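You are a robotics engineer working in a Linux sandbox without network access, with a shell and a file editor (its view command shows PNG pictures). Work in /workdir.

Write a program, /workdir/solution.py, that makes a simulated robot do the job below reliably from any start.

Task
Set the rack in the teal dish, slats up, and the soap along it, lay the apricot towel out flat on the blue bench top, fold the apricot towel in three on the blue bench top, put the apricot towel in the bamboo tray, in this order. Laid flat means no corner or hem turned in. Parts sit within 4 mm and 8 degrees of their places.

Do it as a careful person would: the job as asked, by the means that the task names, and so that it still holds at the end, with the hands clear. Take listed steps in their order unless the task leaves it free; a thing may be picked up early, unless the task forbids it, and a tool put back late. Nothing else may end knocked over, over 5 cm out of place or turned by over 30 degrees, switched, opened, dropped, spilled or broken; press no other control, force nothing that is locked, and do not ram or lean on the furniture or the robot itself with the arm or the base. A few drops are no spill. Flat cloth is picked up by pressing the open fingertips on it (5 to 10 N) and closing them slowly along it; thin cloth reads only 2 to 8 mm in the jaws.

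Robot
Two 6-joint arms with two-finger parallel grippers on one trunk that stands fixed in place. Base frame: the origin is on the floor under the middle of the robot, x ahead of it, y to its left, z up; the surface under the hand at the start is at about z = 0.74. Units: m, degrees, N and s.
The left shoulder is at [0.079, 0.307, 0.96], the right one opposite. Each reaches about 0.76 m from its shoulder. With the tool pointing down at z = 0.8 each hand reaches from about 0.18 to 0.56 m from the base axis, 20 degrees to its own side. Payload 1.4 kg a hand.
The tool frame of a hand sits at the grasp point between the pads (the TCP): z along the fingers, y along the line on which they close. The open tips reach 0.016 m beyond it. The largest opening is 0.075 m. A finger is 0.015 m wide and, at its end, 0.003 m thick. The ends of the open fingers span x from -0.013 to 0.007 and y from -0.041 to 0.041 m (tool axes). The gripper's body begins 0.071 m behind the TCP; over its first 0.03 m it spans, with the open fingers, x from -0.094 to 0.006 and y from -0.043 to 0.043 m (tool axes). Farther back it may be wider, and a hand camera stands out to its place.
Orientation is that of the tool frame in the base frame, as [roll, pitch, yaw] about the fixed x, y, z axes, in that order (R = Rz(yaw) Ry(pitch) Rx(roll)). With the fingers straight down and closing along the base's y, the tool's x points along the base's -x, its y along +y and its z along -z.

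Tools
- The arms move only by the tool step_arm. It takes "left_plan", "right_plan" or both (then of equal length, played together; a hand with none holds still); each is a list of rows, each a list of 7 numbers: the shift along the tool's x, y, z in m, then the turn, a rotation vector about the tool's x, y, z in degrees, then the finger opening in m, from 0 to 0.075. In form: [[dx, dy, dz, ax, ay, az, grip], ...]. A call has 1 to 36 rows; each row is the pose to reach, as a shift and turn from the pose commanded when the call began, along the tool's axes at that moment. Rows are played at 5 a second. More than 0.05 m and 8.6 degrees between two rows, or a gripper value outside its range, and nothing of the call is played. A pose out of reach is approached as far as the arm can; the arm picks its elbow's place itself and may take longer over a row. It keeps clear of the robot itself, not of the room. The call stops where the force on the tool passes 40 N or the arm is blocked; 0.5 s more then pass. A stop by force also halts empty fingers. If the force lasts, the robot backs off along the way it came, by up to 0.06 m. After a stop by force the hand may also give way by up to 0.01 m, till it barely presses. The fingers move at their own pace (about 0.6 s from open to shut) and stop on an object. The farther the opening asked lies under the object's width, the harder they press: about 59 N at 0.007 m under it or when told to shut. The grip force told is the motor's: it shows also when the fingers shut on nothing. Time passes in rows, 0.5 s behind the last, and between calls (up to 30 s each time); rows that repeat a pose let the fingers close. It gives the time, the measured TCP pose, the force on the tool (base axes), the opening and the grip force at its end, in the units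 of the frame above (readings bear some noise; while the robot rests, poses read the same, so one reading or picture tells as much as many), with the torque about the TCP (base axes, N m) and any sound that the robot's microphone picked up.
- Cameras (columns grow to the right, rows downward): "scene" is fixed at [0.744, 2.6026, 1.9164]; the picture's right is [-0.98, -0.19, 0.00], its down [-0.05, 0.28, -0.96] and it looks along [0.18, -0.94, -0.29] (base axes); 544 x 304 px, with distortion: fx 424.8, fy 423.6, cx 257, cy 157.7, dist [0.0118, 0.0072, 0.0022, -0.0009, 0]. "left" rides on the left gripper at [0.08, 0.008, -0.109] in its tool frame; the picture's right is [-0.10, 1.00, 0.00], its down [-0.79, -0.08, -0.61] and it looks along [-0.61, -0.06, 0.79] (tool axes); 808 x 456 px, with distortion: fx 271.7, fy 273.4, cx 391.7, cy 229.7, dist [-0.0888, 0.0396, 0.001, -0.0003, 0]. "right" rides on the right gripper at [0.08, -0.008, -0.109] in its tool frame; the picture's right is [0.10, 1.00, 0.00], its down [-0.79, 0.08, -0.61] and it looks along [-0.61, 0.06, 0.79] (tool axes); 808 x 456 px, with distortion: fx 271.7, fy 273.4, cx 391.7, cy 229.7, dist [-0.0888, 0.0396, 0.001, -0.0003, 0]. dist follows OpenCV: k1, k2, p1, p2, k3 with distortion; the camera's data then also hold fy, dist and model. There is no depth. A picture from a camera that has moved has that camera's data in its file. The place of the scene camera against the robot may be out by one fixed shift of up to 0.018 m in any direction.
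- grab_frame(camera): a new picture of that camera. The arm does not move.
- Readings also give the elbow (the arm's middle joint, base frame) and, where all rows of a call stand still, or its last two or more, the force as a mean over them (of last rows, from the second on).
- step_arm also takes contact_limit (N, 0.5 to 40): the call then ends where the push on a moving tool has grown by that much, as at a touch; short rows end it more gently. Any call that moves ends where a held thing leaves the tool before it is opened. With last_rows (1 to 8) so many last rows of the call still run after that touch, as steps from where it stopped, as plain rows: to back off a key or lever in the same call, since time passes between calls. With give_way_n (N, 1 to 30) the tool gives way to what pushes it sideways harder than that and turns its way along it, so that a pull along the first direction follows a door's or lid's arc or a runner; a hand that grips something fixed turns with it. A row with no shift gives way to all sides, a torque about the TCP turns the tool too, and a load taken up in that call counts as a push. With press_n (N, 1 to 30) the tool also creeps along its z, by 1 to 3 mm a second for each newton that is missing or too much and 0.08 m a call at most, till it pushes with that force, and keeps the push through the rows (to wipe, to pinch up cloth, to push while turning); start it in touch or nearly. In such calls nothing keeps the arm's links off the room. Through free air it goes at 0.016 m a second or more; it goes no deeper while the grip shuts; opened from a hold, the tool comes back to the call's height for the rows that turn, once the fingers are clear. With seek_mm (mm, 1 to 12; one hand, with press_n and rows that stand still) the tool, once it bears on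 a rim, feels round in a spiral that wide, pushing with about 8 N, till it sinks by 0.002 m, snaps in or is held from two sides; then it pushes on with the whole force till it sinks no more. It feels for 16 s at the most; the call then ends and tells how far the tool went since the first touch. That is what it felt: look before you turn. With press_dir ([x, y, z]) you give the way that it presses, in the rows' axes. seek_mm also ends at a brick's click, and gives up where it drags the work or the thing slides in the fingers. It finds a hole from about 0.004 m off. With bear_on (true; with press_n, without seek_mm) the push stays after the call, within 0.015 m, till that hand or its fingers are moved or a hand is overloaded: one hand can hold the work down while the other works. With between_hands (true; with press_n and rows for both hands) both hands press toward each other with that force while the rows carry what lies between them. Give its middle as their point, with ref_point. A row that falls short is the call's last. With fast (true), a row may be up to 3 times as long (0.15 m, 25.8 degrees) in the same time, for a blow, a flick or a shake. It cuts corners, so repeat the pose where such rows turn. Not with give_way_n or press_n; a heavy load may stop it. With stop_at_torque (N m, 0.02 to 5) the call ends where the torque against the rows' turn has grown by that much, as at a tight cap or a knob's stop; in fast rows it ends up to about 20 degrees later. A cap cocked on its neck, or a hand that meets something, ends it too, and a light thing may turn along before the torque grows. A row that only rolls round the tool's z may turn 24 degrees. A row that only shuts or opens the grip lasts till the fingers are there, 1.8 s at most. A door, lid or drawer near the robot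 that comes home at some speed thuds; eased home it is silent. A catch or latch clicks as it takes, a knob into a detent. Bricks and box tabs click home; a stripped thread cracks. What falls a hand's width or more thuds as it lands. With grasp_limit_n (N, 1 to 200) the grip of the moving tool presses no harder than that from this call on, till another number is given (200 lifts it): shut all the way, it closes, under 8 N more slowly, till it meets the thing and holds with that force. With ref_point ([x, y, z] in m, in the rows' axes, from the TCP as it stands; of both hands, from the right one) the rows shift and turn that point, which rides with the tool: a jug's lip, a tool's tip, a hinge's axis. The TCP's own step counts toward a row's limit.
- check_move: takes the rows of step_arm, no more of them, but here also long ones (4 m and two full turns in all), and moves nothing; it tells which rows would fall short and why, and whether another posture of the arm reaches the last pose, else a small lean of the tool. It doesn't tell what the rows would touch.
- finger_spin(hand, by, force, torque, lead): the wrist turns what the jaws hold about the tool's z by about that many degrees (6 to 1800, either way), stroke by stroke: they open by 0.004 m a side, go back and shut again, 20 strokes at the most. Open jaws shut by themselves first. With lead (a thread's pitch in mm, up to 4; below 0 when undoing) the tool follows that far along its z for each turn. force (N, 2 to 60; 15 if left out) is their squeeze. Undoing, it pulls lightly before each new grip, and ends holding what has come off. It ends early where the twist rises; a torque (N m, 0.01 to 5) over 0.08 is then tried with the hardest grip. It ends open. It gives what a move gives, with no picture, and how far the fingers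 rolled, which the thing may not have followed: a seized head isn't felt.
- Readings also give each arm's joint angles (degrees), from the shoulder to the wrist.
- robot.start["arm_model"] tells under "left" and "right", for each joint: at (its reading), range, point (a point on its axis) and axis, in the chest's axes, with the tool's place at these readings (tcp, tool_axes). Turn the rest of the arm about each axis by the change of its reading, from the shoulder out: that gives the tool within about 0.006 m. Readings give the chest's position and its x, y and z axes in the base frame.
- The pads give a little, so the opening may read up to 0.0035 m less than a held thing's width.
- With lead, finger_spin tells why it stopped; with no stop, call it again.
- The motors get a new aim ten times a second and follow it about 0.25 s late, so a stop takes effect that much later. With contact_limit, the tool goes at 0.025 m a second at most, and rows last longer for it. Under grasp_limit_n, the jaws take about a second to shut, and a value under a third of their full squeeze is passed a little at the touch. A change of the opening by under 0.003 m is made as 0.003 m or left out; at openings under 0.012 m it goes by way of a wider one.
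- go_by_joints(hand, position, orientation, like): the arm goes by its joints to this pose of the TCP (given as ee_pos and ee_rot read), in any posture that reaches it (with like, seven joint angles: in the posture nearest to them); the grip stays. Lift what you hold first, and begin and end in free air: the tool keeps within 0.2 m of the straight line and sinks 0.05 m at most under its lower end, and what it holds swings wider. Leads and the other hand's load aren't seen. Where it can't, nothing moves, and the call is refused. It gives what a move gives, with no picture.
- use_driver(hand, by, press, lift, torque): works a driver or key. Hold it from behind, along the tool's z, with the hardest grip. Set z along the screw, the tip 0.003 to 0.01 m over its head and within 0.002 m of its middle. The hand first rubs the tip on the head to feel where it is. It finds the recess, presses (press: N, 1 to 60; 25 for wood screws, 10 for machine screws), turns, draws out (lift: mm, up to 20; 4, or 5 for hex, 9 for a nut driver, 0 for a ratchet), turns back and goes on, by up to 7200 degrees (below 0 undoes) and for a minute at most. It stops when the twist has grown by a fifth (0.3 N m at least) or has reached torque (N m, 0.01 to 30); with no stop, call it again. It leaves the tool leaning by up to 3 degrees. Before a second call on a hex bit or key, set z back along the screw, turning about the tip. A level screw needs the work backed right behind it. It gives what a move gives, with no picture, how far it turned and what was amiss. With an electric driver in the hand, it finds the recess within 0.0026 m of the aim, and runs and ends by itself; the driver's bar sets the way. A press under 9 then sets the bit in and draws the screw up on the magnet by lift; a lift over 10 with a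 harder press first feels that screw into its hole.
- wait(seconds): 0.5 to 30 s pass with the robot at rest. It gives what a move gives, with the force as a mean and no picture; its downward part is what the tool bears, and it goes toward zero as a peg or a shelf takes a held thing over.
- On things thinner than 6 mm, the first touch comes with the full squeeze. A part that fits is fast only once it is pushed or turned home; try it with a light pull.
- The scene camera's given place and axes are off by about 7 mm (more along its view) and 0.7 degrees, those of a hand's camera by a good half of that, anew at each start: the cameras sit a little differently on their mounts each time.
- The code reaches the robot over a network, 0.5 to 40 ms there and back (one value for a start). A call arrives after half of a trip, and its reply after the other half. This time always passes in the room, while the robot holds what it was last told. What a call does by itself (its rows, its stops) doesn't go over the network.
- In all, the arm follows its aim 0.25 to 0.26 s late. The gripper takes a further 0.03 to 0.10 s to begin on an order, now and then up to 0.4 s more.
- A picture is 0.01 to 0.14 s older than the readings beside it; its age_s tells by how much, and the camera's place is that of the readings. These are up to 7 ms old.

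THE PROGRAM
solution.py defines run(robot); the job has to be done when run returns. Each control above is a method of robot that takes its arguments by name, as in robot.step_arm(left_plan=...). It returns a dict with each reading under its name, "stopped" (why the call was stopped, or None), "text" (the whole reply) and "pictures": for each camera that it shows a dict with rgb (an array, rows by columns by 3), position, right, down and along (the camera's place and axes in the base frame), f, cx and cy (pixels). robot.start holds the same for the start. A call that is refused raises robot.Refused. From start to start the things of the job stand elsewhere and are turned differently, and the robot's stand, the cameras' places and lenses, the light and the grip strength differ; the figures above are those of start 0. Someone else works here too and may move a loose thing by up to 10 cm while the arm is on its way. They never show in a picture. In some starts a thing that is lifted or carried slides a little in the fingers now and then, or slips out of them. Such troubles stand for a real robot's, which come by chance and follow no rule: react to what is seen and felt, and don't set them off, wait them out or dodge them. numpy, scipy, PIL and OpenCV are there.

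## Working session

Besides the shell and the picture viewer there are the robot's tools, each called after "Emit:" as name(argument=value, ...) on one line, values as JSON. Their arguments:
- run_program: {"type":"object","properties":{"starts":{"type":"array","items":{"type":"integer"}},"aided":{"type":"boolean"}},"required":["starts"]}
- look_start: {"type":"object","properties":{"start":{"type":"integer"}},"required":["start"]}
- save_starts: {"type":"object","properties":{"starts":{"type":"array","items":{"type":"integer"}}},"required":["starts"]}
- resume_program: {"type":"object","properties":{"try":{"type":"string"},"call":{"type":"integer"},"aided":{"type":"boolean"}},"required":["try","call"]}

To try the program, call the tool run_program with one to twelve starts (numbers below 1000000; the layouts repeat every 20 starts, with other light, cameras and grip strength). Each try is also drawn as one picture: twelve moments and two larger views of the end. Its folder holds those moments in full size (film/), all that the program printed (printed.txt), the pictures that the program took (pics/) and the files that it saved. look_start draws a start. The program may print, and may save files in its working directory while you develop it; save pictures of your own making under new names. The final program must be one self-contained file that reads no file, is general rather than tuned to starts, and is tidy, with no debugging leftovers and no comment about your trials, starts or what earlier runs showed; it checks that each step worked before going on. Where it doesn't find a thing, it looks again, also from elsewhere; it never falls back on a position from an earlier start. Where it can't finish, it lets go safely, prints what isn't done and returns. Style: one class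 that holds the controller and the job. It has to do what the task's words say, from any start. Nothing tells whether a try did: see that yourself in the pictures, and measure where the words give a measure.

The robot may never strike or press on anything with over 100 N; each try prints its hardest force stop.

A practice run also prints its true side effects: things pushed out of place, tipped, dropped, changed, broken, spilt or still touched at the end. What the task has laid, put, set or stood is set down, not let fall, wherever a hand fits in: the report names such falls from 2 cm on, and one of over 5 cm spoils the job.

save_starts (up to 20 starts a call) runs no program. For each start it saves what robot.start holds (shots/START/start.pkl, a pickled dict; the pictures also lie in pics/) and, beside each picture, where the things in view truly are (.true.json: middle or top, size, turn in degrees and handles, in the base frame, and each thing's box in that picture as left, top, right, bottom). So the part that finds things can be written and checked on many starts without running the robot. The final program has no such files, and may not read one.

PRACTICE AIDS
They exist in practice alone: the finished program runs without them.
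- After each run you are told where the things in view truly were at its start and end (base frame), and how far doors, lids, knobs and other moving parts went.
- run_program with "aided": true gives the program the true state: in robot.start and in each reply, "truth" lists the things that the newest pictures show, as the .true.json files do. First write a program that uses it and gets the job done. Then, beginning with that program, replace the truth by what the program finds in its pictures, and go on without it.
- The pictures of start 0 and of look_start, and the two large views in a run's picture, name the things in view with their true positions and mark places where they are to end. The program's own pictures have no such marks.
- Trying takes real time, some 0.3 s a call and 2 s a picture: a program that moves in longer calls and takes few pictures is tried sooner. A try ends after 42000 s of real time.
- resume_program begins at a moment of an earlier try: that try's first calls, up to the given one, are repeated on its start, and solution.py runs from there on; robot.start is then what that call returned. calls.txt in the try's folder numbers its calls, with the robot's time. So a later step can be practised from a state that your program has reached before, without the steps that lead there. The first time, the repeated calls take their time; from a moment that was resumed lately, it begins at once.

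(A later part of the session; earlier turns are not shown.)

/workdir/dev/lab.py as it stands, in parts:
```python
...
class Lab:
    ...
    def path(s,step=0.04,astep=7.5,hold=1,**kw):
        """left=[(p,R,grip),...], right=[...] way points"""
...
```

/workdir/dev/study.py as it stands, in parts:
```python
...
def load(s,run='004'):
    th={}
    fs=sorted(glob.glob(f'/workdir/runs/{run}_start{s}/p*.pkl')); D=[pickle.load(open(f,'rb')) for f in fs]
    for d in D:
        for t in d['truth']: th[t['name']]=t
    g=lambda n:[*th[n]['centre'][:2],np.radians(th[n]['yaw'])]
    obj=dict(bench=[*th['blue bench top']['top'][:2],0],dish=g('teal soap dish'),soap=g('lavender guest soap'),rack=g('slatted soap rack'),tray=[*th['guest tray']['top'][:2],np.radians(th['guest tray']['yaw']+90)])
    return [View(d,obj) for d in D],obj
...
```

Emit:
run_program(starts=[511,512,517,508,500,501,502,503,504,505,506,507], aided=true)

```text
start 511: the program ran to its end; ended at 1111 s after 607 calls; force stops 0; side effects: none; picture: runs/044_start511/film.png
truly, at the start (base frame, m): teal soap dish middle [0.431, 0.084, 0.748], turned 41.0 degrees; slatted soap rack middle [0.416, -0.059, 0.751], turned 56.0 degrees; lavender guest soap middle [0.392, 0.199, 0.752], turned 64.0 degrees; apricot towel middle [0.481, -0.249, 0.76], its own corners [[0.397, -0.148, 0.769], [0.382, -0.328, 0.747], [0.556, -0.353, 0.782], [0.58, -0.164, 0.747]], 31% lying open; blue bench top top [0.678, 0.22, 0.74], turned -90.0 degrees; guest tray top [0.531, 0.622, 0.745], turned -89.0 degrees; towel basket middle [0.483, -0.249, 0.757], turned -95.0 degrees
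truly, at the end (base frame, m): teal soap dish middle [0.431, 0.084, 0.748], turned 41.0 degrees; slatted soap rack middle [0.432, 0.085, 0.755], turned 41.0 degrees; lavender guest soap middle [0.432, 0.086, 0.778], turned 41.0 degrees; apricot towel middle [0.661, 0.122, 0.743], its own corners [[0.781, 0.353, 0.743], [0.525, 0.338, 0.743], [0.527, -0.087, 0.743], [0.783, -0.095, 0.75]], 98% lying open; blue bench top top [0.678, 0.22, 0.74], turned -90.0 degrees; guest tray top [0.531, 0.622, 0.745], turned -89.0 degrees; towel basket middle [0.483, -0.249, 0.757], turned -95.0 degrees; bamboo tray middle [0.531, 0.622, 0.75], turned -89.0 degrees
Stopped: time. Not done: the towel laid flat, the towel folded, the towel in the tray.
steps 2
607 w 0.0501 0.0495 sim 1111.4 real 3231

start 512: the program ran to its end; ended at 642 s after 467 calls; force stops 0; side effects: none; picture: runs/044_start512/film.png
truly, at the start (base frame, m): teal soap dish middle [0.344, -0.023, 0.748], turned -26.0 degrees; slatted soap rack middle [0.303, -0.146, 0.751], turned -63.0 degrees; lavender guest soap middle [0.313, 0.091, 0.752], turned -64.0 degrees; apricot towel middle [0.378, -0.333, 0.76], its own corners [[0.297, -0.229, 0.769], [0.276, -0.408, 0.747], [0.449, -0.438, 0.782], [0.479, -0.251, 0.747]], 31% lying open; blue bench top top [0.578, 0.12, 0.74], turned -90.0 degrees; guest tray top [0.426, 0.503, 0.745], turned -85.0 degrees; towel basket middle [0.38, -0.333, 0.757], turned -97.0 degrees
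truly, at the end (base frame, m): teal soap dish middle [0.344, -0.023, 0.748], turned -26.0 degrees; slatted soap rack middle [0.344, -0.024, 0.755], turned 152.0 degrees; lavender guest soap middle [0.345, -0.023, 0.778], turned -26.0 degrees; apricot towel middle [0.413, 0.515, 0.756], its own corners [[0.295, 0.419, 0.749], [0.55, 0.465, 0.77], [0.486, 0.566, 0.748], [0.311, 0.533, 0.748]], 35% lying open; blue bench top top [0.578, 0.12, 0.74], turned -90.0 degrees; guest tray top [0.426, 0.503, 0.745], turned -85.0 degrees; towel basket middle [0.38, -0.333, 0.757], turned -97.0 degrees; bamboo tray middle [0.426, 0.503, 0.75], turned -85.0 degrees
steps 5
467 w 0.075 0.0745 sim 642.4 real 1506

start 517: the program ran to its end; ended at 798 s after 466 calls; force stops 0; side effects: none; picture: runs/044_start517/film.png
truly, at the start (base frame, m): teal soap dish middle [0.354, -0.065, 0.748], turned -102.0 degrees; slatted soap rack middle [0.368, -0.199, 0.751], turned 0.0 degrees; lavender guest soap middle [0.386, 0.113, 0.752], turned 161.0 degrees; apricot towel middle [0.534, -0.303, 0.76], its own corners [[0.446, -0.205, 0.769], [0.438, -0.385, 0.747], [0.613, -0.403, 0.782], [0.629, -0.214, 0.747]], 31% lying open; blue bench top top [0.628, 0.12, 0.74], turned -90.0 degrees; guest tray top [0.472, 0.47, 0.745], turned -96.0 degrees; bamboo tray middle [0.472, 0.47, 0.75], turned -96.0 degrees; towel basket middle [0.536, -0.303, 0.757], turned -93.0 degrees
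truly, at the end (base frame, m): teal soap dish middle [0.354, -0.065, 0.748], turned -102.0 degrees; slatted soap rack middle [0.353, -0.064, 0.755], turned 78.0 degrees; lavender guest soap middle [0.353, -0.065, 0.778], turned 79.0 degrees; apricot towel middle [0.453, 0.483, 0.755], its own corners [[0.315, 0.409, 0.754], [0.577, 0.406, 0.768], [0.584, 0.527, 0.748], [0.327, 0.543, 0.748]], 36% lying open; blue bench top top [0.628, 0.12, 0.74], turned -90.0 degrees; guest tray top [0.472, 0.47, 0.745], turned -96.0 degrees; bamboo tray middle [0.472, 0.47, 0.75], turned -96.0 degrees; towel basket middle [0.536, -0.303, 0.757], turned -93.0 degrees
steps 5
466 w 0.0745 0.0749 sim 798.4 real 2503

start 508: the program ran to its end; ended at 917 s after 552 calls; force stops 0; side effects: none; picture: runs/044_start508/film.png
truly, at the start (base frame, m): teal soap dish middle [0.404, -0.127, 0.748], turned -80.0 degrees; slatted soap rack middle [0.401, -0.27, 0.751], turned -75.0 degrees; lavender guest soap middle [0.417, 0.038, 0.752], turned -66.0 degrees; apricot towel middle [0.505, -0.445, 0.76], its own corners [[0.408, -0.356, 0.769], [0.418, -0.536, 0.747], [0.594, -0.537, 0.782], [0.592, -0.347, 0.747]], 30% lying open; guest tray top [0.53, 0.359, 0.745], turned -86.0 degrees; bamboo tray middle [0.53, 0.359, 0.75], turned -86.0 degrees; towel basket middle [0.507, -0.445, 0.757], turned -87.0 degrees
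truly, at the end (base frame, m): teal soap dish middle [0.404, -0.127, 0.748], turned -80.0 degrees; slatted soap rack middle [0.404, -0.128, 0.755], turned 100.0 degrees; lavender guest soap middle [0.402, -0.127, 0.778], turned 101.0 degrees; apricot towel middle [0.51, 0.348, 0.758], its own corners [[0.404, 0.412, 0.748], [0.648, 0.388, 0.748], [0.627, 0.285, 0.752], [0.386, 0.279, 0.755]], 32% lying open; blue bench top top [0.678, 0.02, 0.74], turned -90.0 degrees; guest tray top [0.53, 0.359, 0.745], turned -86.0 degrees; towel basket middle [0.507, -0.445, 0.757], turned -87.0 degrees; bamboo tray middle [0.53, 0.359, 0.75], turned -86.0 degrees
steps 5
552 w 0.0749 0.0745 sim 916.7 real 2654

start 500: the program ran to its end; ended at 484 s after 280 calls; force stops 0; side effects: none; picture: runs/044_start500/film.png
truly, at the start (base frame, m): teal soap dish middle [0.384, -0.089, 0.748], turned 101.0 degrees; slatted soap rack middle [0.335, -0.215, 0.751], turned -17.0 degrees; lavender guest soap middle [0.389, 0.048, 0.752], turned -44.0 degrees; apricot towel middle [0.417, -0.38, 0.76], its own corners [[0.327, -0.283, 0.769], [0.322, -0.463, 0.747], [0.497, -0.479, 0.782], [0.511, -0.29, 0.747]], 31% lying open; blue bench top top [0.628, 0.07, 0.74], turned -90.0 degrees; guest tray top [0.472, 0.482, 0.745], turned -92.0 degrees; towel basket middle [0.419, -0.38, 0.757], turned -92.0 degrees; bamboo tray middle [0.472, 0.482, 0.75], turned -92.0 degrees
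truly, at the end (base frame, m): teal soap dish middle [0.384, -0.089, 0.748], turned 102.0 degrees; slatted soap rack middle [0.383, -0.09, 0.755], turned 99.0 degrees; lavender guest soap middle [0.384, -0.09, 0.778], turned 102.0 degrees; apricot towel middle [0.461, 0.489, 0.756], its own corners [[0.583, 0.533, 0.748], [0.376, 0.573, 0.748], [0.325, 0.445, 0.763], [0.584, 0.41, 0.766]], 34% lying open; blue bench top top [0.628, 0.07, 0.74], turned -90.0 degrees; guest tray top [0.472, 0.482, 0.745], turned -92.0 degrees; towel basket middle [0.419, -0.38, 0.757], turned -92.0 degrees; bamboo tray middle [0.472, 0.482, 0.75], turned -92.0 degrees
steps 5
280 w 0.0745 0.0749 sim 484.0 real 1350

start 501: the program ran to its end; ended at 580 s after 336 calls; force stops 0; side effects: none; picture: runs/044_start501/film.png
truly, at the start (base frame, m): teal soap dish middle [0.316, -0.018, 0.748], turned 171.0 degrees; slatted soap rack middle [0.295, -0.155, 0.751], turned -178.0 degrees; lavender guest soap middle [0.297, 0.134, 0.752], turned -1.0 degrees; apricot towel middle [0.466, -0.281, 0.76], its own corners [[0.366, -0.196, 0.769], [0.382, -0.375, 0.747], [0.558, -0.37, 0.782], [0.549, -0.18, 0.747]], 31% lying open; blue bench top top [0.578, 0.17, 0.74], turned -90.0 degrees; guest tray top [0.433, 0.551, 0.745], turned -94.0 degrees; towel basket middle [0.468, -0.281, 0.757], turned -85.0 degrees
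truly, at the end (base frame, m): teal soap dish middle [0.316, -0.018, 0.748], turned 171.0 degrees; slatted soap rack middle [0.318, -0.017, 0.755], turned 172.0 degrees; lavender guest soap middle [0.317, -0.018, 0.778], turned -9.0 degrees; apricot towel middle [0.429, 0.566, 0.756], its own corners [[0.537, 0.457, 0.75], [0.284, 0.505, 0.762], [0.318, 0.631, 0.748], [0.538, 0.571, 0.748]], 39% lying open; blue bench top top [0.578, 0.17, 0.74], turned -90.0 degrees; guest tray top [0.433, 0.551, 0.745], turned -94.0 degrees; bamboo tray middle [0.433, 0.551, 0.75], turned -94.0 degrees; towel basket middle [0.469, -0.281, 0.757], turned -85.0 degrees
steps 5
336 w 0.0746 0.075 sim 579.7 real 1875

start 502: the program ran to its end; ended at 912 s after 497 calls; force stops 0; side effects: none; picture: runs/044_start502/film.png
truly, at the start (base frame, m): teal soap dish middle [0.275, -0.086, 0.748], turned -85.0 degrees; slatted soap rack middle [0.271, -0.209, 0.751], turned -92.0 degrees; lavender guest soap middle [0.29, 0.054, 0.752], turned 110.0 degrees; apricot towel middle [0.328, -0.382, 0.76], its own corners [[0.225, -0.3, 0.769], [0.247, -0.479, 0.747], [0.423, -0.468, 0.782], [0.408, -0.279, 0.747]], 31% lying open; blue bench top top [0.528, 0.07, 0.74], turned -90.0 degrees; guest tray top [0.37, 0.478, 0.745], turned -85.0 degrees; towel basket middle [0.33, -0.382, 0.757], turned -83.0 degrees
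truly, at the end (base frame, m): teal soap dish middle [0.275, -0.086, 0.748], turned -85.0 degrees; slatted soap rack middle [0.276, -0.085, 0.755], turned -86.0 degrees; lavender guest soap middle [0.275, -0.086, 0.778], turned 95.0 degrees; apricot towel middle [0.365, 0.47, 0.757], its own corners [[0.238, 0.385, 0.768], [0.496, 0.428, 0.767], [0.496, 0.546, 0.748], [0.3, 0.514, 0.748]], 34% lying open; blue bench top top [0.528, 0.07, 0.74], turned -90.0 degrees; guest tray top [0.37, 0.478, 0.745], turned -85.0 degrees; towel basket middle [0.33, -0.382, 0.757], turned -83.0 degrees; bamboo tray middle [0.37, 0.478, 0.75], turned -85.0 degrees
steps 5
497 w 0.0748 0.0745 sim 912.1 real 2850

start 503: the program ran to its end; ended at 557 s after 379 calls; force stops 0; side effects: none; picture: runs/044_start503/film.png
truly, at the start (base frame, m): teal soap dish middle [0.348, -0.039, 0.748], turned 94.0 degrees; slatted soap rack middle [0.32, -0.168, 0.751], turned -91.0 degrees; lavender guest soap middle [0.328, 0.106, 0.752], turned 91.0 degrees; apricot towel middle [0.43, -0.344, 0.76], its own corners [[0.351, -0.239, 0.769], [0.328, -0.418, 0.747], [0.5, -0.451, 0.782], [0.533, -0.264, 0.747]], 31% lying open; blue bench top top [0.578, 0.12, 0.74], turned -90.0 degrees; guest tray top [0.423, 0.463, 0.745], turned -94.0 degrees; towel basket middle [0.432, -0.345, 0.757], turned -98.0 degrees
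truly, at the end (base frame, m): teal soap dish middle [0.348, -0.039, 0.748], turned 94.0 degrees; slatted soap rack middle [0.346, -0.039, 0.755], turned -85.0 degrees; lavender guest soap middle [0.347, -0.039, 0.778], turned 93.0 degrees; apricot towel middle [0.406, 0.468, 0.756], its own corners [[0.277, 0.394, 0.762], [0.541, 0.409, 0.76], [0.501, 0.518, 0.748], [0.297, 0.539, 0.748]], 35% lying open; blue bench top top [0.578, 0.12, 0.74], turned -90.0 degrees; guest tray top [0.423, 0.463, 0.745], turned -94.0 degrees; towel basket middle [0.432, -0.345, 0.757], turned -98.0 degrees; bamboo tray middle [0.423, 0.463, 0.75], turned -94.0 degrees
steps 5
377 w 0.0751 0.0751 sim 552.2 real 1818

start 504: the program ran to its end; ended at 551 s after 292 calls; force stops 0; side effects: none; picture: runs/044_start504/film.png
truly, at the start (base frame, m): teal soap dish middle [0.328, -0.144, 0.748], turned 9.0 degrees; slatted soap rack middle [0.308, -0.255, 0.751], turned -71.0 degrees; lavender guest soap middle [0.298, -0.041, 0.752], turned 63.0 degrees; apricot towel middle [0.363, -0.432, 0.76], its own corners [[0.274, -0.334, 0.769], [0.267, -0.515, 0.747], [0.443, -0.531, 0.782], [0.457, -0.342, 0.747]], 31% lying open; blue bench top top [0.578, 0.02, 0.74], turned -90.0 degrees; guest tray top [0.419, 0.403, 0.745], turned -95.0 degrees; towel basket middle [0.365, -0.432, 0.757], turned -92.0 degrees
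truly, at the end (base frame, m): teal soap dish middle [0.328, -0.144, 0.748], turned 9.0 degrees; slatted soap rack middle [0.329, -0.144, 0.755], turned 10.0 degrees; lavender guest soap middle [0.33, -0.145, 0.778], turned 9.0 degrees; apricot towel middle [0.415, 0.409, 0.756], its own corners [[0.537, 0.319, 0.78], [0.278, 0.346, 0.751], [0.317, 0.49, 0.75], [0.504, 0.444, 0.748]], 35% lying open; blue bench top top [0.578, 0.02, 0.74], turned -90.0 degrees; guest tray top [0.419, 0.403, 0.745], turned -95.0 degrees; towel basket middle [0.365, -0.432, 0.757], turned -92.0 degrees; bamboo tray middle [0.419, 0.403, 0.75], turned -95.0 degrees
steps 5
292 w 0.075 0.0749 sim 550.7 real 1684

start 505: the program ran to its end; ended at 730 s after 407 calls; force stops 0; side effects: none; picture: runs/044_start505/film.png
truly, at the start (base frame, m): teal soap dish middle [0.446, 0.018, 0.748], turned -78.0 degrees; slatted soap rack middle [0.386, -0.11, 0.751], turned -95.0 degrees; lavender guest soap middle [0.418, 0.133, 0.752], turned -7.0 degrees; apricot towel middle [0.573, -0.253, 0.76], its own corners [[0.508, -0.139, 0.769], [0.462, -0.313, 0.747], [0.629, -0.368, 0.782], [0.685, -0.187, 0.747]], 31% lying open; blue bench top top [0.678, 0.17, 0.74], turned -90.0 degrees; guest tray top [0.529, 0.512, 0.745], turned -97.0 degrees; towel basket middle [0.575, -0.254, 0.757], turned -105.0 degrees
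truly, at the end (base frame, m): teal soap dish middle [0.445, 0.018, 0.748], turned -78.0 degrees; slatted soap rack middle [0.445, 0.019, 0.755], turned -76.0 degrees; lavender guest soap middle [0.446, 0.017, 0.778], turned -78.0 degrees; apricot towel middle [0.524, 0.512, 0.756], its own corners [[0.397, 0.43, 0.748], [0.647, 0.44, 0.762], [0.608, 0.549, 0.748], [0.421, 0.602, 0.748]], 35% lying open; blue bench top top [0.678, 0.17, 0.74], turned -90.0 degrees; guest tray top [0.529, 0.512, 0.745], turned -97.0 degrees; bamboo tray middle [0.529, 0.512, 0.75], turned -97.0 degrees; towel basket middle [0.575, -0.254, 0.757], turned -105.0 degrees
steps 5
407 w 0.0749 0.0749 sim 729.7 real 2266

start 506: the program ran to its end; ended at 1218 s after 675 calls; force stops 0; side effects: none; picture: runs/044_start506/film.png
truly, at the start (base frame, m): teal soap dish middle [0.337, -0.116, 0.748], turned 12.0 degrees; slatted soap rack middle [0.307, -0.271, 0.751], turned -137.0 degrees; lavender guest soap middle [0.303, 0.044, 0.752], turned 62.0 degrees; apricot towel middle [0.512, -0.345, 0.76], its own corners [[0.381, -0.328, 0.769], [0.493, -0.47, 0.747], [0.637, -0.369, 0.782], [0.526, -0.215, 0.747]], 32% lying open; blue bench top top [0.578, 0.02, 0.74], turned -90.0 degrees; guest tray top [0.435, 0.388, 0.745], turned -89.0 degrees; bamboo tray middle [0.435, 0.388, 0.75], turned -89.0 degrees; towel basket middle [0.513, -0.344, 0.757], turned -52.0 degrees
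truly, at the end (base frame, m): teal soap dish middle [0.337, -0.116, 0.748], turned 12.0 degrees; slatted soap rack middle [0.339, -0.116, 0.755], turned -168.0 degrees; lavender guest soap middle [0.338, -0.116, 0.778], turned 12.0 degrees; apricot towel middle [0.404, 0.387, 0.757], its own corners [[0.279, 0.444, 0.748], [0.472, 0.425, 0.748], [0.522, 0.293, 0.751], [0.271, 0.338, 0.784]], 36% lying open; blue bench top top [0.578, 0.02, 0.74], turned -90.0 degrees; guest tray top [0.435, 0.388, 0.745], turned -89.0 degrees; bamboo tray middle [0.435, 0.388, 0.75], turned -89.0 degrees; towel basket middle [0.513, -0.344, 0.757], turned -52.0 degrees
steps 5
673 w 0.075 0.0745 sim 1213.1 real 3997

start 507: the program ran to its end; ended at 1115 s after 633 calls; force stops 0; side effects: none; picture: runs/044_start507/film.png
truly, at the start (base frame, m): teal soap dish middle [0.423, -0.034, 0.748], turned -88.0 degrees; slatted soap rack middle [0.422, -0.153, 0.751], turned 151.0 degrees; lavender guest soap middle [0.438, 0.134, 0.752], turned 132.0 degrees; apricot towel middle [0.521, -0.329, 0.76], its own corners [[0.439, -0.226, 0.769], [0.42, -0.405, 0.747], [0.593, -0.435, 0.782], [0.622, -0.247, 0.747]], 31% lying open; blue bench top top [0.678, 0.12, 0.74], turned -90.0 degrees; guest tray top [0.542, 0.451, 0.745], turned -90.0 degrees; towel basket middle [0.523, -0.33, 0.757], turned -96.0 degrees
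truly, at the end (base frame, m): teal soap dish middle [0.401, -0.039, 0.748], turned -92.0 degrees; slatted soap rack middle [0.401, -0.038, 0.755], turned -94.0 degrees; lavender guest soap middle [0.401, -0.039, 0.778], turned 88.0 degrees; apricot towel middle [0.615, 0.069, 0.758], its own corners [[0.598, 0.149, 0.78], [0.513, 0.223, 0.755], [0.699, -0.086, 0.748], [0.648, -0.14, 0.743]], 38% lying open; blue bench top top [0.678, 0.12, 0.74], turned -90.0 degrees; guest tray top [0.542, 0.451, 0.745], turned -90.0 degrees; bamboo tray middle [0.542, 0.451, 0.75], turned -90.0 degrees; towel basket middle [0.523, -0.33, 0.757], turned -96.0 degrees
Stopped: time. Not done: the towel laid flat, the towel folded, the towel in the tray.
steps 2
633 w 0.0746 0.0746 sim 1114.6 real 3712
```

```bash
cd /workdir/runs; ls -d 043* 044* | tr '\n' ' '; echo; for d in 044*; do echo $d; grep -h "## \(first\|FOLD\|PUT_IN\|down\)\|ELBOW" $d/log.txt | sed -e 's/\[\[.*box/box/' | cut -c1-170 | grep -v "^$" | awk '/down/{print $1,$2,$3,$4,$5,$6,$7; next}{print}'; done
```

```text
044_start500 044_start501 044_start502 044_start503 044_start504 044_start505 044_start506 044_start507 044_start508 044_start511 044_start512 044_start517 
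044_start500
  ## first 238 seen -15 TRUE low corners (ahead, aside) [(70, -158, 4), (80, 105, 12)]
  ## FOLD 248 406 True [-1 -1  7] -3 0 | [ 0 -1 30] 0 0
## down 262 True -0.013 [0.007 0.018]
## down 265 True 0.047 [0.003 0.035]
## down 268 True 0.013 [ 0.012
  ## PUT_IN_TRAY 276 477 True [-1 -1  7] -3 0 | [ 0 -1 30] 0 0
044_start501
  ## first 293 seen -15 TRUE low corners (ahead, aside) [(62, 106, 3), (27, -156, 10)]
  ## FOLD 303 500 True [2 1 7] 1 0 | [ 1  0 30] 0 0
## down 318 True 0.015 [0.007 0.018]
## down 321 True 0.023 [ 0.012
## down 324 True 0.019 [ 0.018
  ## PUT_IN_TRAY 332 574 True [2 1 7] 1 0 | [ 1  0 30] 0 0
044_start502
  ## first 455 seen -11 TRUE low corners (ahead, aside) [(102, 113, 3), (87, -154, 4)]
  ## FOLD 465 833 True [1 1 7] -1 0 | [ 0  0 30] 0 0
## down 479 True -0.035 [0.007 0.018]
## down 482 True 0.021 [-0.002 0.057]
## down 485 True -0.001 [0.004 0.03
  ## PUT_IN_TRAY 493 905 True [1 1 7] -1 0 | [ 0  0 30] 0 0
044_start503
  ## first 285 seen 15 TRUE low corners (ahead, aside) [(58, 137, 3), (76, -125, 6)]
  ## FOLD 295 442 True [-2  0  7] 1 0 | [53 34 11] 1 22
## down 309 False 0.0 [0.007 0.018]
  ## PUT_IN_TRAY 317 486 True [-2  0  7] 1 0 | [53 34 11] 1 22
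ELBOW [ 0.671 -0.192  1.055] [10.0, 53.2, 0.0, 21.5, 51.0, 89.9, -0.3]
ELBOW [-21.6, 0.3, 0.0, 103.9, 75.3, 90.4, -21.5]
044_start504
  ## first 250 seen 11 TRUE low corners (ahead, aside) [(70, -128, 3), (64, 135, 5)]
  ## FOLD 260 474 True [1 0 7] 1 0 | [ 2 -1 30] 0 0
## down 274 True -0.029 [0.007 0.018]
## down 277 True 0.011 [-0.002 0.056]
## down 280 True 0.015 [0.002 0.041]
  ## PUT_IN_TRAY 288 544 True [1 0 7] 1 0 | [ 2 -1 30] 0 0
044_start505
  ## first 370 seen 23 TRUE low corners (ahead, aside) [(83, 147, 3), (90, -115, 7)]
  ## FOLD 380 675 True [0 1 7] 2 0 | [ 1 -1 30] 0 0
## down 395 True 0.009 [0.007 0.018]
  ## PUT_IN_TRAY 403 722 True [0 1 7] 2 0 | [ 1 -1 30] 0 0
044_start506
  ## first 636 seen -47 TRUE low corners (ahead, aside) [(30, -177, 3), (59, 68, 3)]
  ## FOLD 646 1161 True [2 0 7] 0 0 | [ 1  0 30] 0 0
## down 661 True -0.011 [0.007 0.018]
  ## PUT_IN_TRAY 669 1208 True [2 0 7] 0 0 | [ 1  0 30] 0 0
ELBOW [ 0.671 -0.192  1.055] [9.9, 53.6, 0.0, 20.4, 51.6, 90.0, -0.3]
ELBOW [-21.0, -0.7, 0.0, 105.6, 73.4, 89.5, -22.1]
044_start507
  ## first 371 seen -11 TRUE low corners (ahead, aside) [(88, 108, 3), (-7, -119, 4)]
  ## FOLD 381 619 True [0 1 7] -2 0 | [ 0  0 30] 0 0
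## down 395 True 0.031 [0.007 0.018]
## down 398 True 0.023 [ 0.016
## down 401 True 0.021 [ 0.023
  ## PUT_IN_TRAY 409 689 False [0 1 7] -2 0 | [ 0  0 30] 0 0
044_start508
  ## first 516 seen 27 TRUE low corners (ahead, aside) [(77, -116, 3), (82, 149, 4)]
  ## FOLD 526 865 True [ 0 -1  7] 0 0 | [-2  0 30] 1 0
## down 540 True -0.009 [0.007 0.018]
  ## PUT_IN_TRAY 548 910 True [ 0 -1  7] 0 0 | [-2  0 30] 1 0
044_start511
  ## first 208 seen 41 TRUE low corners (ahead, aside) [(52, 169, 3), (80, -95, 4)]
  ## FOLD 218 343 True [1 1 7] 0 0 | [ 1  2 30] 0 0
## down 232 False 0.0 [0.007 0.018]
  ## PUT_IN_TRAY 240 390 False [1 1 7] 0 0 | [ 1  2 30] 0 0
  ## first 471 seen -13 TRUE low corners (ahead, aside) [(71, 111, 3), (67, -153, 5)]
  ## FOLD 481 854 True [1 1 7] 0 0 | [ 1  2 30] 0 0
## down 496 False 0.0 [0.007 0.018]
  ## PUT_IN_TRAY 504 903 False [1 1 7] 0 0 | [ 1  2 30] 0 0
044_start512
  ## first 341 seen 35 TRUE low corners (ahead, aside) [(62, 160, 3), (91, -103, 4)]
  ## FOLD 351 498 True [ 0 -1  7] -2 0 | [71 46  4] -12 0
## down 365 True -0.019 [0.007 0.018]
## down 368 True 0.001 [0.001 0.043]
  ## PUT_IN_TRAY 376 556 True [ 0 -1  7] -2 0 | [71 46  4] -12 0
044_start517
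  ## first 429 seen -13 TRUE low corners (ahead, aside) [(67, 104, 3), (43, -159, 3)]
  ## FOLD 439 744 True [-1  1  7] 0 0 | [-1  0 30] 1 0
## down 454 False 0.0 [0.007 0.018]
  ## PUT_IN_TRAY 462 792 True [-1  1  7] 0 0 | [-1  0 30] 1 0ls: cannot access '043*': No such file or directory
```

```bash
cd /workdir/dev; export PYTHONPATH=$PYTHONPATH:.; cat > /tmp/k1.py <<'E'
import pickle,glob,sys,os,numpy as np
for d in sorted(glob.glob('/workdir/runs/'+sys.argv[1])):
    last=None; out=[]
    for f in sorted(glob.glob(d+'/p[0-9]*_[lr]*.pkl'),key=lambda f:int(os.path.basename(f)[1:].split('_')[0])):
        p=pickle.load(open(f,'rb')); T=p['truth']
        if p['job']['steps_done']<2: continue
        now={k:np.array(T[k]['centre']) for k in ('teal soap dish','lavender guest soap','bamboo tray','towel basket') if k in T}
        if last:
            for k in now:
                if k in last and np.linalg.norm(now[k]-last[k])>.0035: out.append(f"{lf}>{os.path.basename(f)[1:-4]} {k.split()[-1]} {((now[k]-last[k])*1e3).round().astype(int)}")
        last,lf=now,os.path.basename(f)[1:4]
    print(os.path.basename(d),*out,sep='\n    ')
E
python3 /tmp/k1.py '044*'; awk '$1>=262 && $1<=290 || /##/&&f{print} $1==262{f=1} $1==290{f=0}' ../runs/044_start503/log.txt | cut -c1-230
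```

```text
044_start500
044_start501
044_start502
044_start503
    265>272_right soap [ 54  35 -19]
    337>344_left soap [38  2 -7]
    351>363_right soap [-92 -33  45]
    363>365_right soap [-1  0 -9]
    365>372_right soap [ 1 -3 -9]
044_start504
044_start505
044_start506
044_start507
044_start508
044_start511
044_start512
    319>328_right soap [ 69  46 -26]
    388>400_right soap [-70 -45  47]
    400>403_right soap [  1  -3 -12]
    403>409_right soap [-1  1 -8]
    414>420_right soap [3 0 8]
    420>429_right soap [-3  2 -6]
    441>452_right soap [-1 -5  5]
    452>462_right soap [ 1  2 -4]
044_start517
262 look right ['dish']
  ## CHECK_PARTS 262 378 False [-1  0  7] 1 0 | [-1 -1 30] -1 0
  ## pulls 262 {'left': None, 'right': np.float64(0.0)} [[462, -149, 3], [719, -142, 3], [698, 303, 3], [446, 280, 9]] 0.97
263 381.3 play_rows<move<take_end 13 R[ 0.594 -0.288  0.189] w0.0745 F[-7.3, 0.3, -2.6] 
264 385.2 play_rows<hover<take_corner 17 L[ 0.455 -0.132  0.06 ] w0.0751 F[-1.4, 1.9, 1.1] 
265 look left []
  ## again [([0.464, -0.146], 47, 0.095, 'A4')]
266 386.9 play_rows<move<pinch 4 L[ 0.486 -0.132  0.012] w0.0461 F[-6.1, 6.0, 1.3] 
267 389.2 press<pinch<take_corner<take_end 8 L[ 0.491 -0.137  0.009] w0.0461 F[4.0, -6.3, 4.5] 
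268 391.0 press<pinch<take_corner<take_end 6 L[ 0.491 -0.138  0.008] w0.0067 F[2.4, -2.6, 6.6] 
269 392.6 play_rows<move<pinch 3 L[ 0.478 -0.131  0.012] w0.0041 F[2.5, -2.8, -1.4] 
270 393.4 play_rows<rise<pull_corner 1 L[ 0.478 -0.132  0.028] w0.0041 F[4.7, -5.4, -1.6] 
271 396.2 play_rows<move<pull_corner 11 L[ 0.476 -0.133  0.022] w0.0041 F[-1.3, 0.3, -0.7] 
272 look right []
  ## corners [([0.701, -0.173], 127, 0.1, 'B4')]
273 398.6 play_rows<hover<take_corner 8 R[ 0.659 -0.159  0.062] w0.0745 F[0.2, -0.4, 1.5] 
274 look right []
  ## again [([0.704, -0.17], 128, 0.1, 'B4')]
275 400.4 play_rows<move<pinch 5 R[ 0.685 -0.15   0.009] w0.0455 F[-6.7, -1.6, 2.7] 
276 402.5 press<pinch<take_corner<take_end 8 R[ 0.696 -0.145  0.007] w0.0455 F[4.8, -0.5, 4.7] 
277 404.7 press<pinch<take_corner<take_end 6 R[ 0.696 -0.14   0.007] w0.0040 F[3.0, 0.5, 5.1] 
278 405.8 play_rows<move<pinch 3 R[ 0.678 -0.146  0.009] w0.0040 F[-4.2, -0.9, 1.2] 
  ## end 278 0.105 [0.56 0.02 0.74] LA28 RB5 [[470, -106, 13], [680, -143, 5], [702, 269, 3], [437, 254, 5]] 0.94
279 408.4 play_rows<sweep<lead_edge<lead_end 10 L[ 0.481 -0.106  0.104] w0.0041 F[1.3, -2.1, -0.3] R[ 0.689 -0.128  0.097] w0.0040 F[2.5, 0.5, -0.9] 
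  ## stroke 279 LA26 RB5 [[467, -87, 93], [690, -129, 92], [703, 252, 3], [439, 239, 5]] box [[439, 239], [462, -110], [704, -124], [703, 252]] top 117 0.88
280 411.6 play_rows<sweep<lead_edge<lead_end 13 L[0.5   0.005 0.279] w0.0041 F[-1.1, 0.3, -1.6] R[ 0.685 -0.081  0.283] w0.0038 F[3.1, 0.9, 0.3] 
  ## stroke 280 LA25 RB5 [[480, 17, 270], [687, -81, 278], [740, 157, 3], [478, 162, 6]] box [[478, 162], [480, -2], [704, -77], [740, 157]] top 294 0.51
281 414.3 play_rows<sweep<lead_edge<lead_end 11 L[0.503 0.066 0.428] w0.0041 F[-3.3, 1.0, -3.6] R[ 0.641 -0.083  0.439] w0.0038 F[6.9, 2.8, 3.7] 
  ## stroke 281 LA25 RB5 [[483, 78, 420], [643, -81, 434], [686, -109, 36], [505, 80, 23]] box [[481, 79], [686, -109], [694, -105], [507, 82]] top 447 0.11
282 417.4 play_rows<sweep<lead_edge<lead_end 13 L[0.555 0.113 0.48 ] w0.0041 F[4.1, -1.1, 4.0] R[ 0.599 -0.091  0.496] w0.0038 F[1.1, -0.5, -0.9] 
  ## stroke 282 LA24 RB6 [[547, 133, 470], [600, -87, 492], [615, -136, 87], [588, 125, 76]] box [[538, 130], [615, -136], [624, -137], [588, 125]] top 502 0.13
283 420.6 play_rows<sweep<lead_edge<lead_end 13 L[0.594 0.123 0.455] w0.0041 F[0.9, -0.3, 0.5] R[ 0.645 -0.079  0.459] w0.0038 F[-0.8, 0.5, 1.7] 
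  ## stroke 283 LA24 RB8 [[586, 144, 446], [645, -72, 455], [656, -100, 50], [631, 160, 55]] box [[577, 141], [656, -100], [668, -104], [631, 160]] top 470 0.12
284 424.3 play_rows<sweep<lead_edge<lead_end 16 L[0.469 0.097 0.317] w0.0040 F[1.2, -1.2, 3.0] R[ 0.516 -0.1    0.316] w0.0038 F[1.9, 1.9, 1.6] 
  ## stroke 284 LA26 RB5 [[459, 121, 318], [514, -99, 311], [652, -98, 3], [601, 160, 6]] box [[459, 121], [514, -109], [652, -98], [601, 160]] top 332 0.37
285 look left ['dish']
  ## first 285 seen 15 TRUE low corners (ahead, aside) [(58, 137, 3), (76, -125, 6)]
286 428.5 play_rows<sweep<lead_edge<lead_end 16 L[0.599 0.128 0.161] w0.0040 F[-4.0, 0.8, 0.3] R[ 0.649 -0.077  0.16 ] w0.0038 F[-7.9, -3.8, -1.5] 
  ## stroke 286 LA26 RB6 [[587, 153, 160], [647, -72, 156], [652, -97, 3], [600, 161, 5]] box [[476, 130], [514, -132], [658, -95], [600, 161]] top 176 0.36
287 432.0 play_rows<sweep<lead_edge<lead_end 15 L[0.481 0.093 0.029] w0.0040 F[0.4, -0.8, 1.6] R[ 0.534 -0.102  0.027] w0.0038 F[-2.2, -1.3, 0.5] 
  ## stroke 287 LA29 RB3 [[471, 121, 29], [533, -101, 24], [652, -97, 3], [599, 161, 5]] box [[476, 129], [514, -132], [645, -112], [599, 161]] top 45 0.35
288 433.3 set_grip<let_go<fold<g 3 L[0.48  0.093 0.028] w0.0349 F[0.1, 0.3, 1.4] R[ 0.533 -0.102  0.027] w0.0347 F[-1.1, -0.8, 0.4] 
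289 435.7 play_rows<sweep<let_go<fold 9 L[0.445 0.117 0.124] w0.0349 F[2.4, -1.3, -0.7] R[ 0.491 -0.107  0.117] w0.0347 F[1.0, 0.2, 0.0] 
  ## stroke 289 [[456, 114, 9], [509, -122, 23], [652, -97, 3], [599, 162, 4]] box [[456, 114], [514, -132], [645, -112], [599, 162]] top 30 0.36
290 438.4 play_rows<views_of<inspect 11 L[0.357 0.206 0.3  ] w0.0751 F[-0.1, -0.8, -1.5] R[ 0.358 -0.196  0.302] w0.0747 F[0.0, 0.7, -0.8] 
```

```bash
cd /workdir; ls; ls dev; ls runs | tail -30; wc -l dev/part*.py
```

```text
dev
pics
runs
shots
solution.py
start0
__pycache__
build.sh
clean.sh
clean42.py
common.py
core.py
cs.py
dry.py
ed.py
ev.sh
full.py
g_common.py
guard.npy
guard.py
harness.py
kin.py
lab.py
last.sh
lay.py
lg.sh
m.py
m_drop.py
m_fric.py
m_g1.py
m_parts.py
old
old21
old28
old30
old35
old36
old40
old42
old_air_cloth.txt
overlay.py
part0_head.py
part1_motion.py
part2_vision.py
part3_parts.py
part4_cloth.py
part5_clothsight.py
part6_spread.py
part7_fold.py
part8_job.py
part9_tail.py
relook.py
replay0.py
replay1.py
rp.py
sh.py
shapefit.py
sheet.py
study.py
study2.py
study3.py
tl.py
041_start405
041_start407
041_start411
041_start413
041_start414
041_start416
042_start508
042_start509
042_start510
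042_start511
042_start512
042_start513
042_start514
042_start515
042_start516
042_start517
042_start518
042_start519
044_start500
044_start501
044_start502
044_start503
044_start504
044_start505
044_start506
044_start507
044_start508
044_start511
044_start512
044_start517
   151 dev/part0_head.py
   200 dev/part1_motion.py
   393 dev/part2_vision.py
   328 dev/part3_parts.py
   221 dev/part4_cloth.py
   128 dev/part5_clothsight.py
   303 dev/part6_spread.py
   195 dev/part7_fold.py
    41 dev/part8_job.py
     3 dev/part9_tail.py
  1963 total
```

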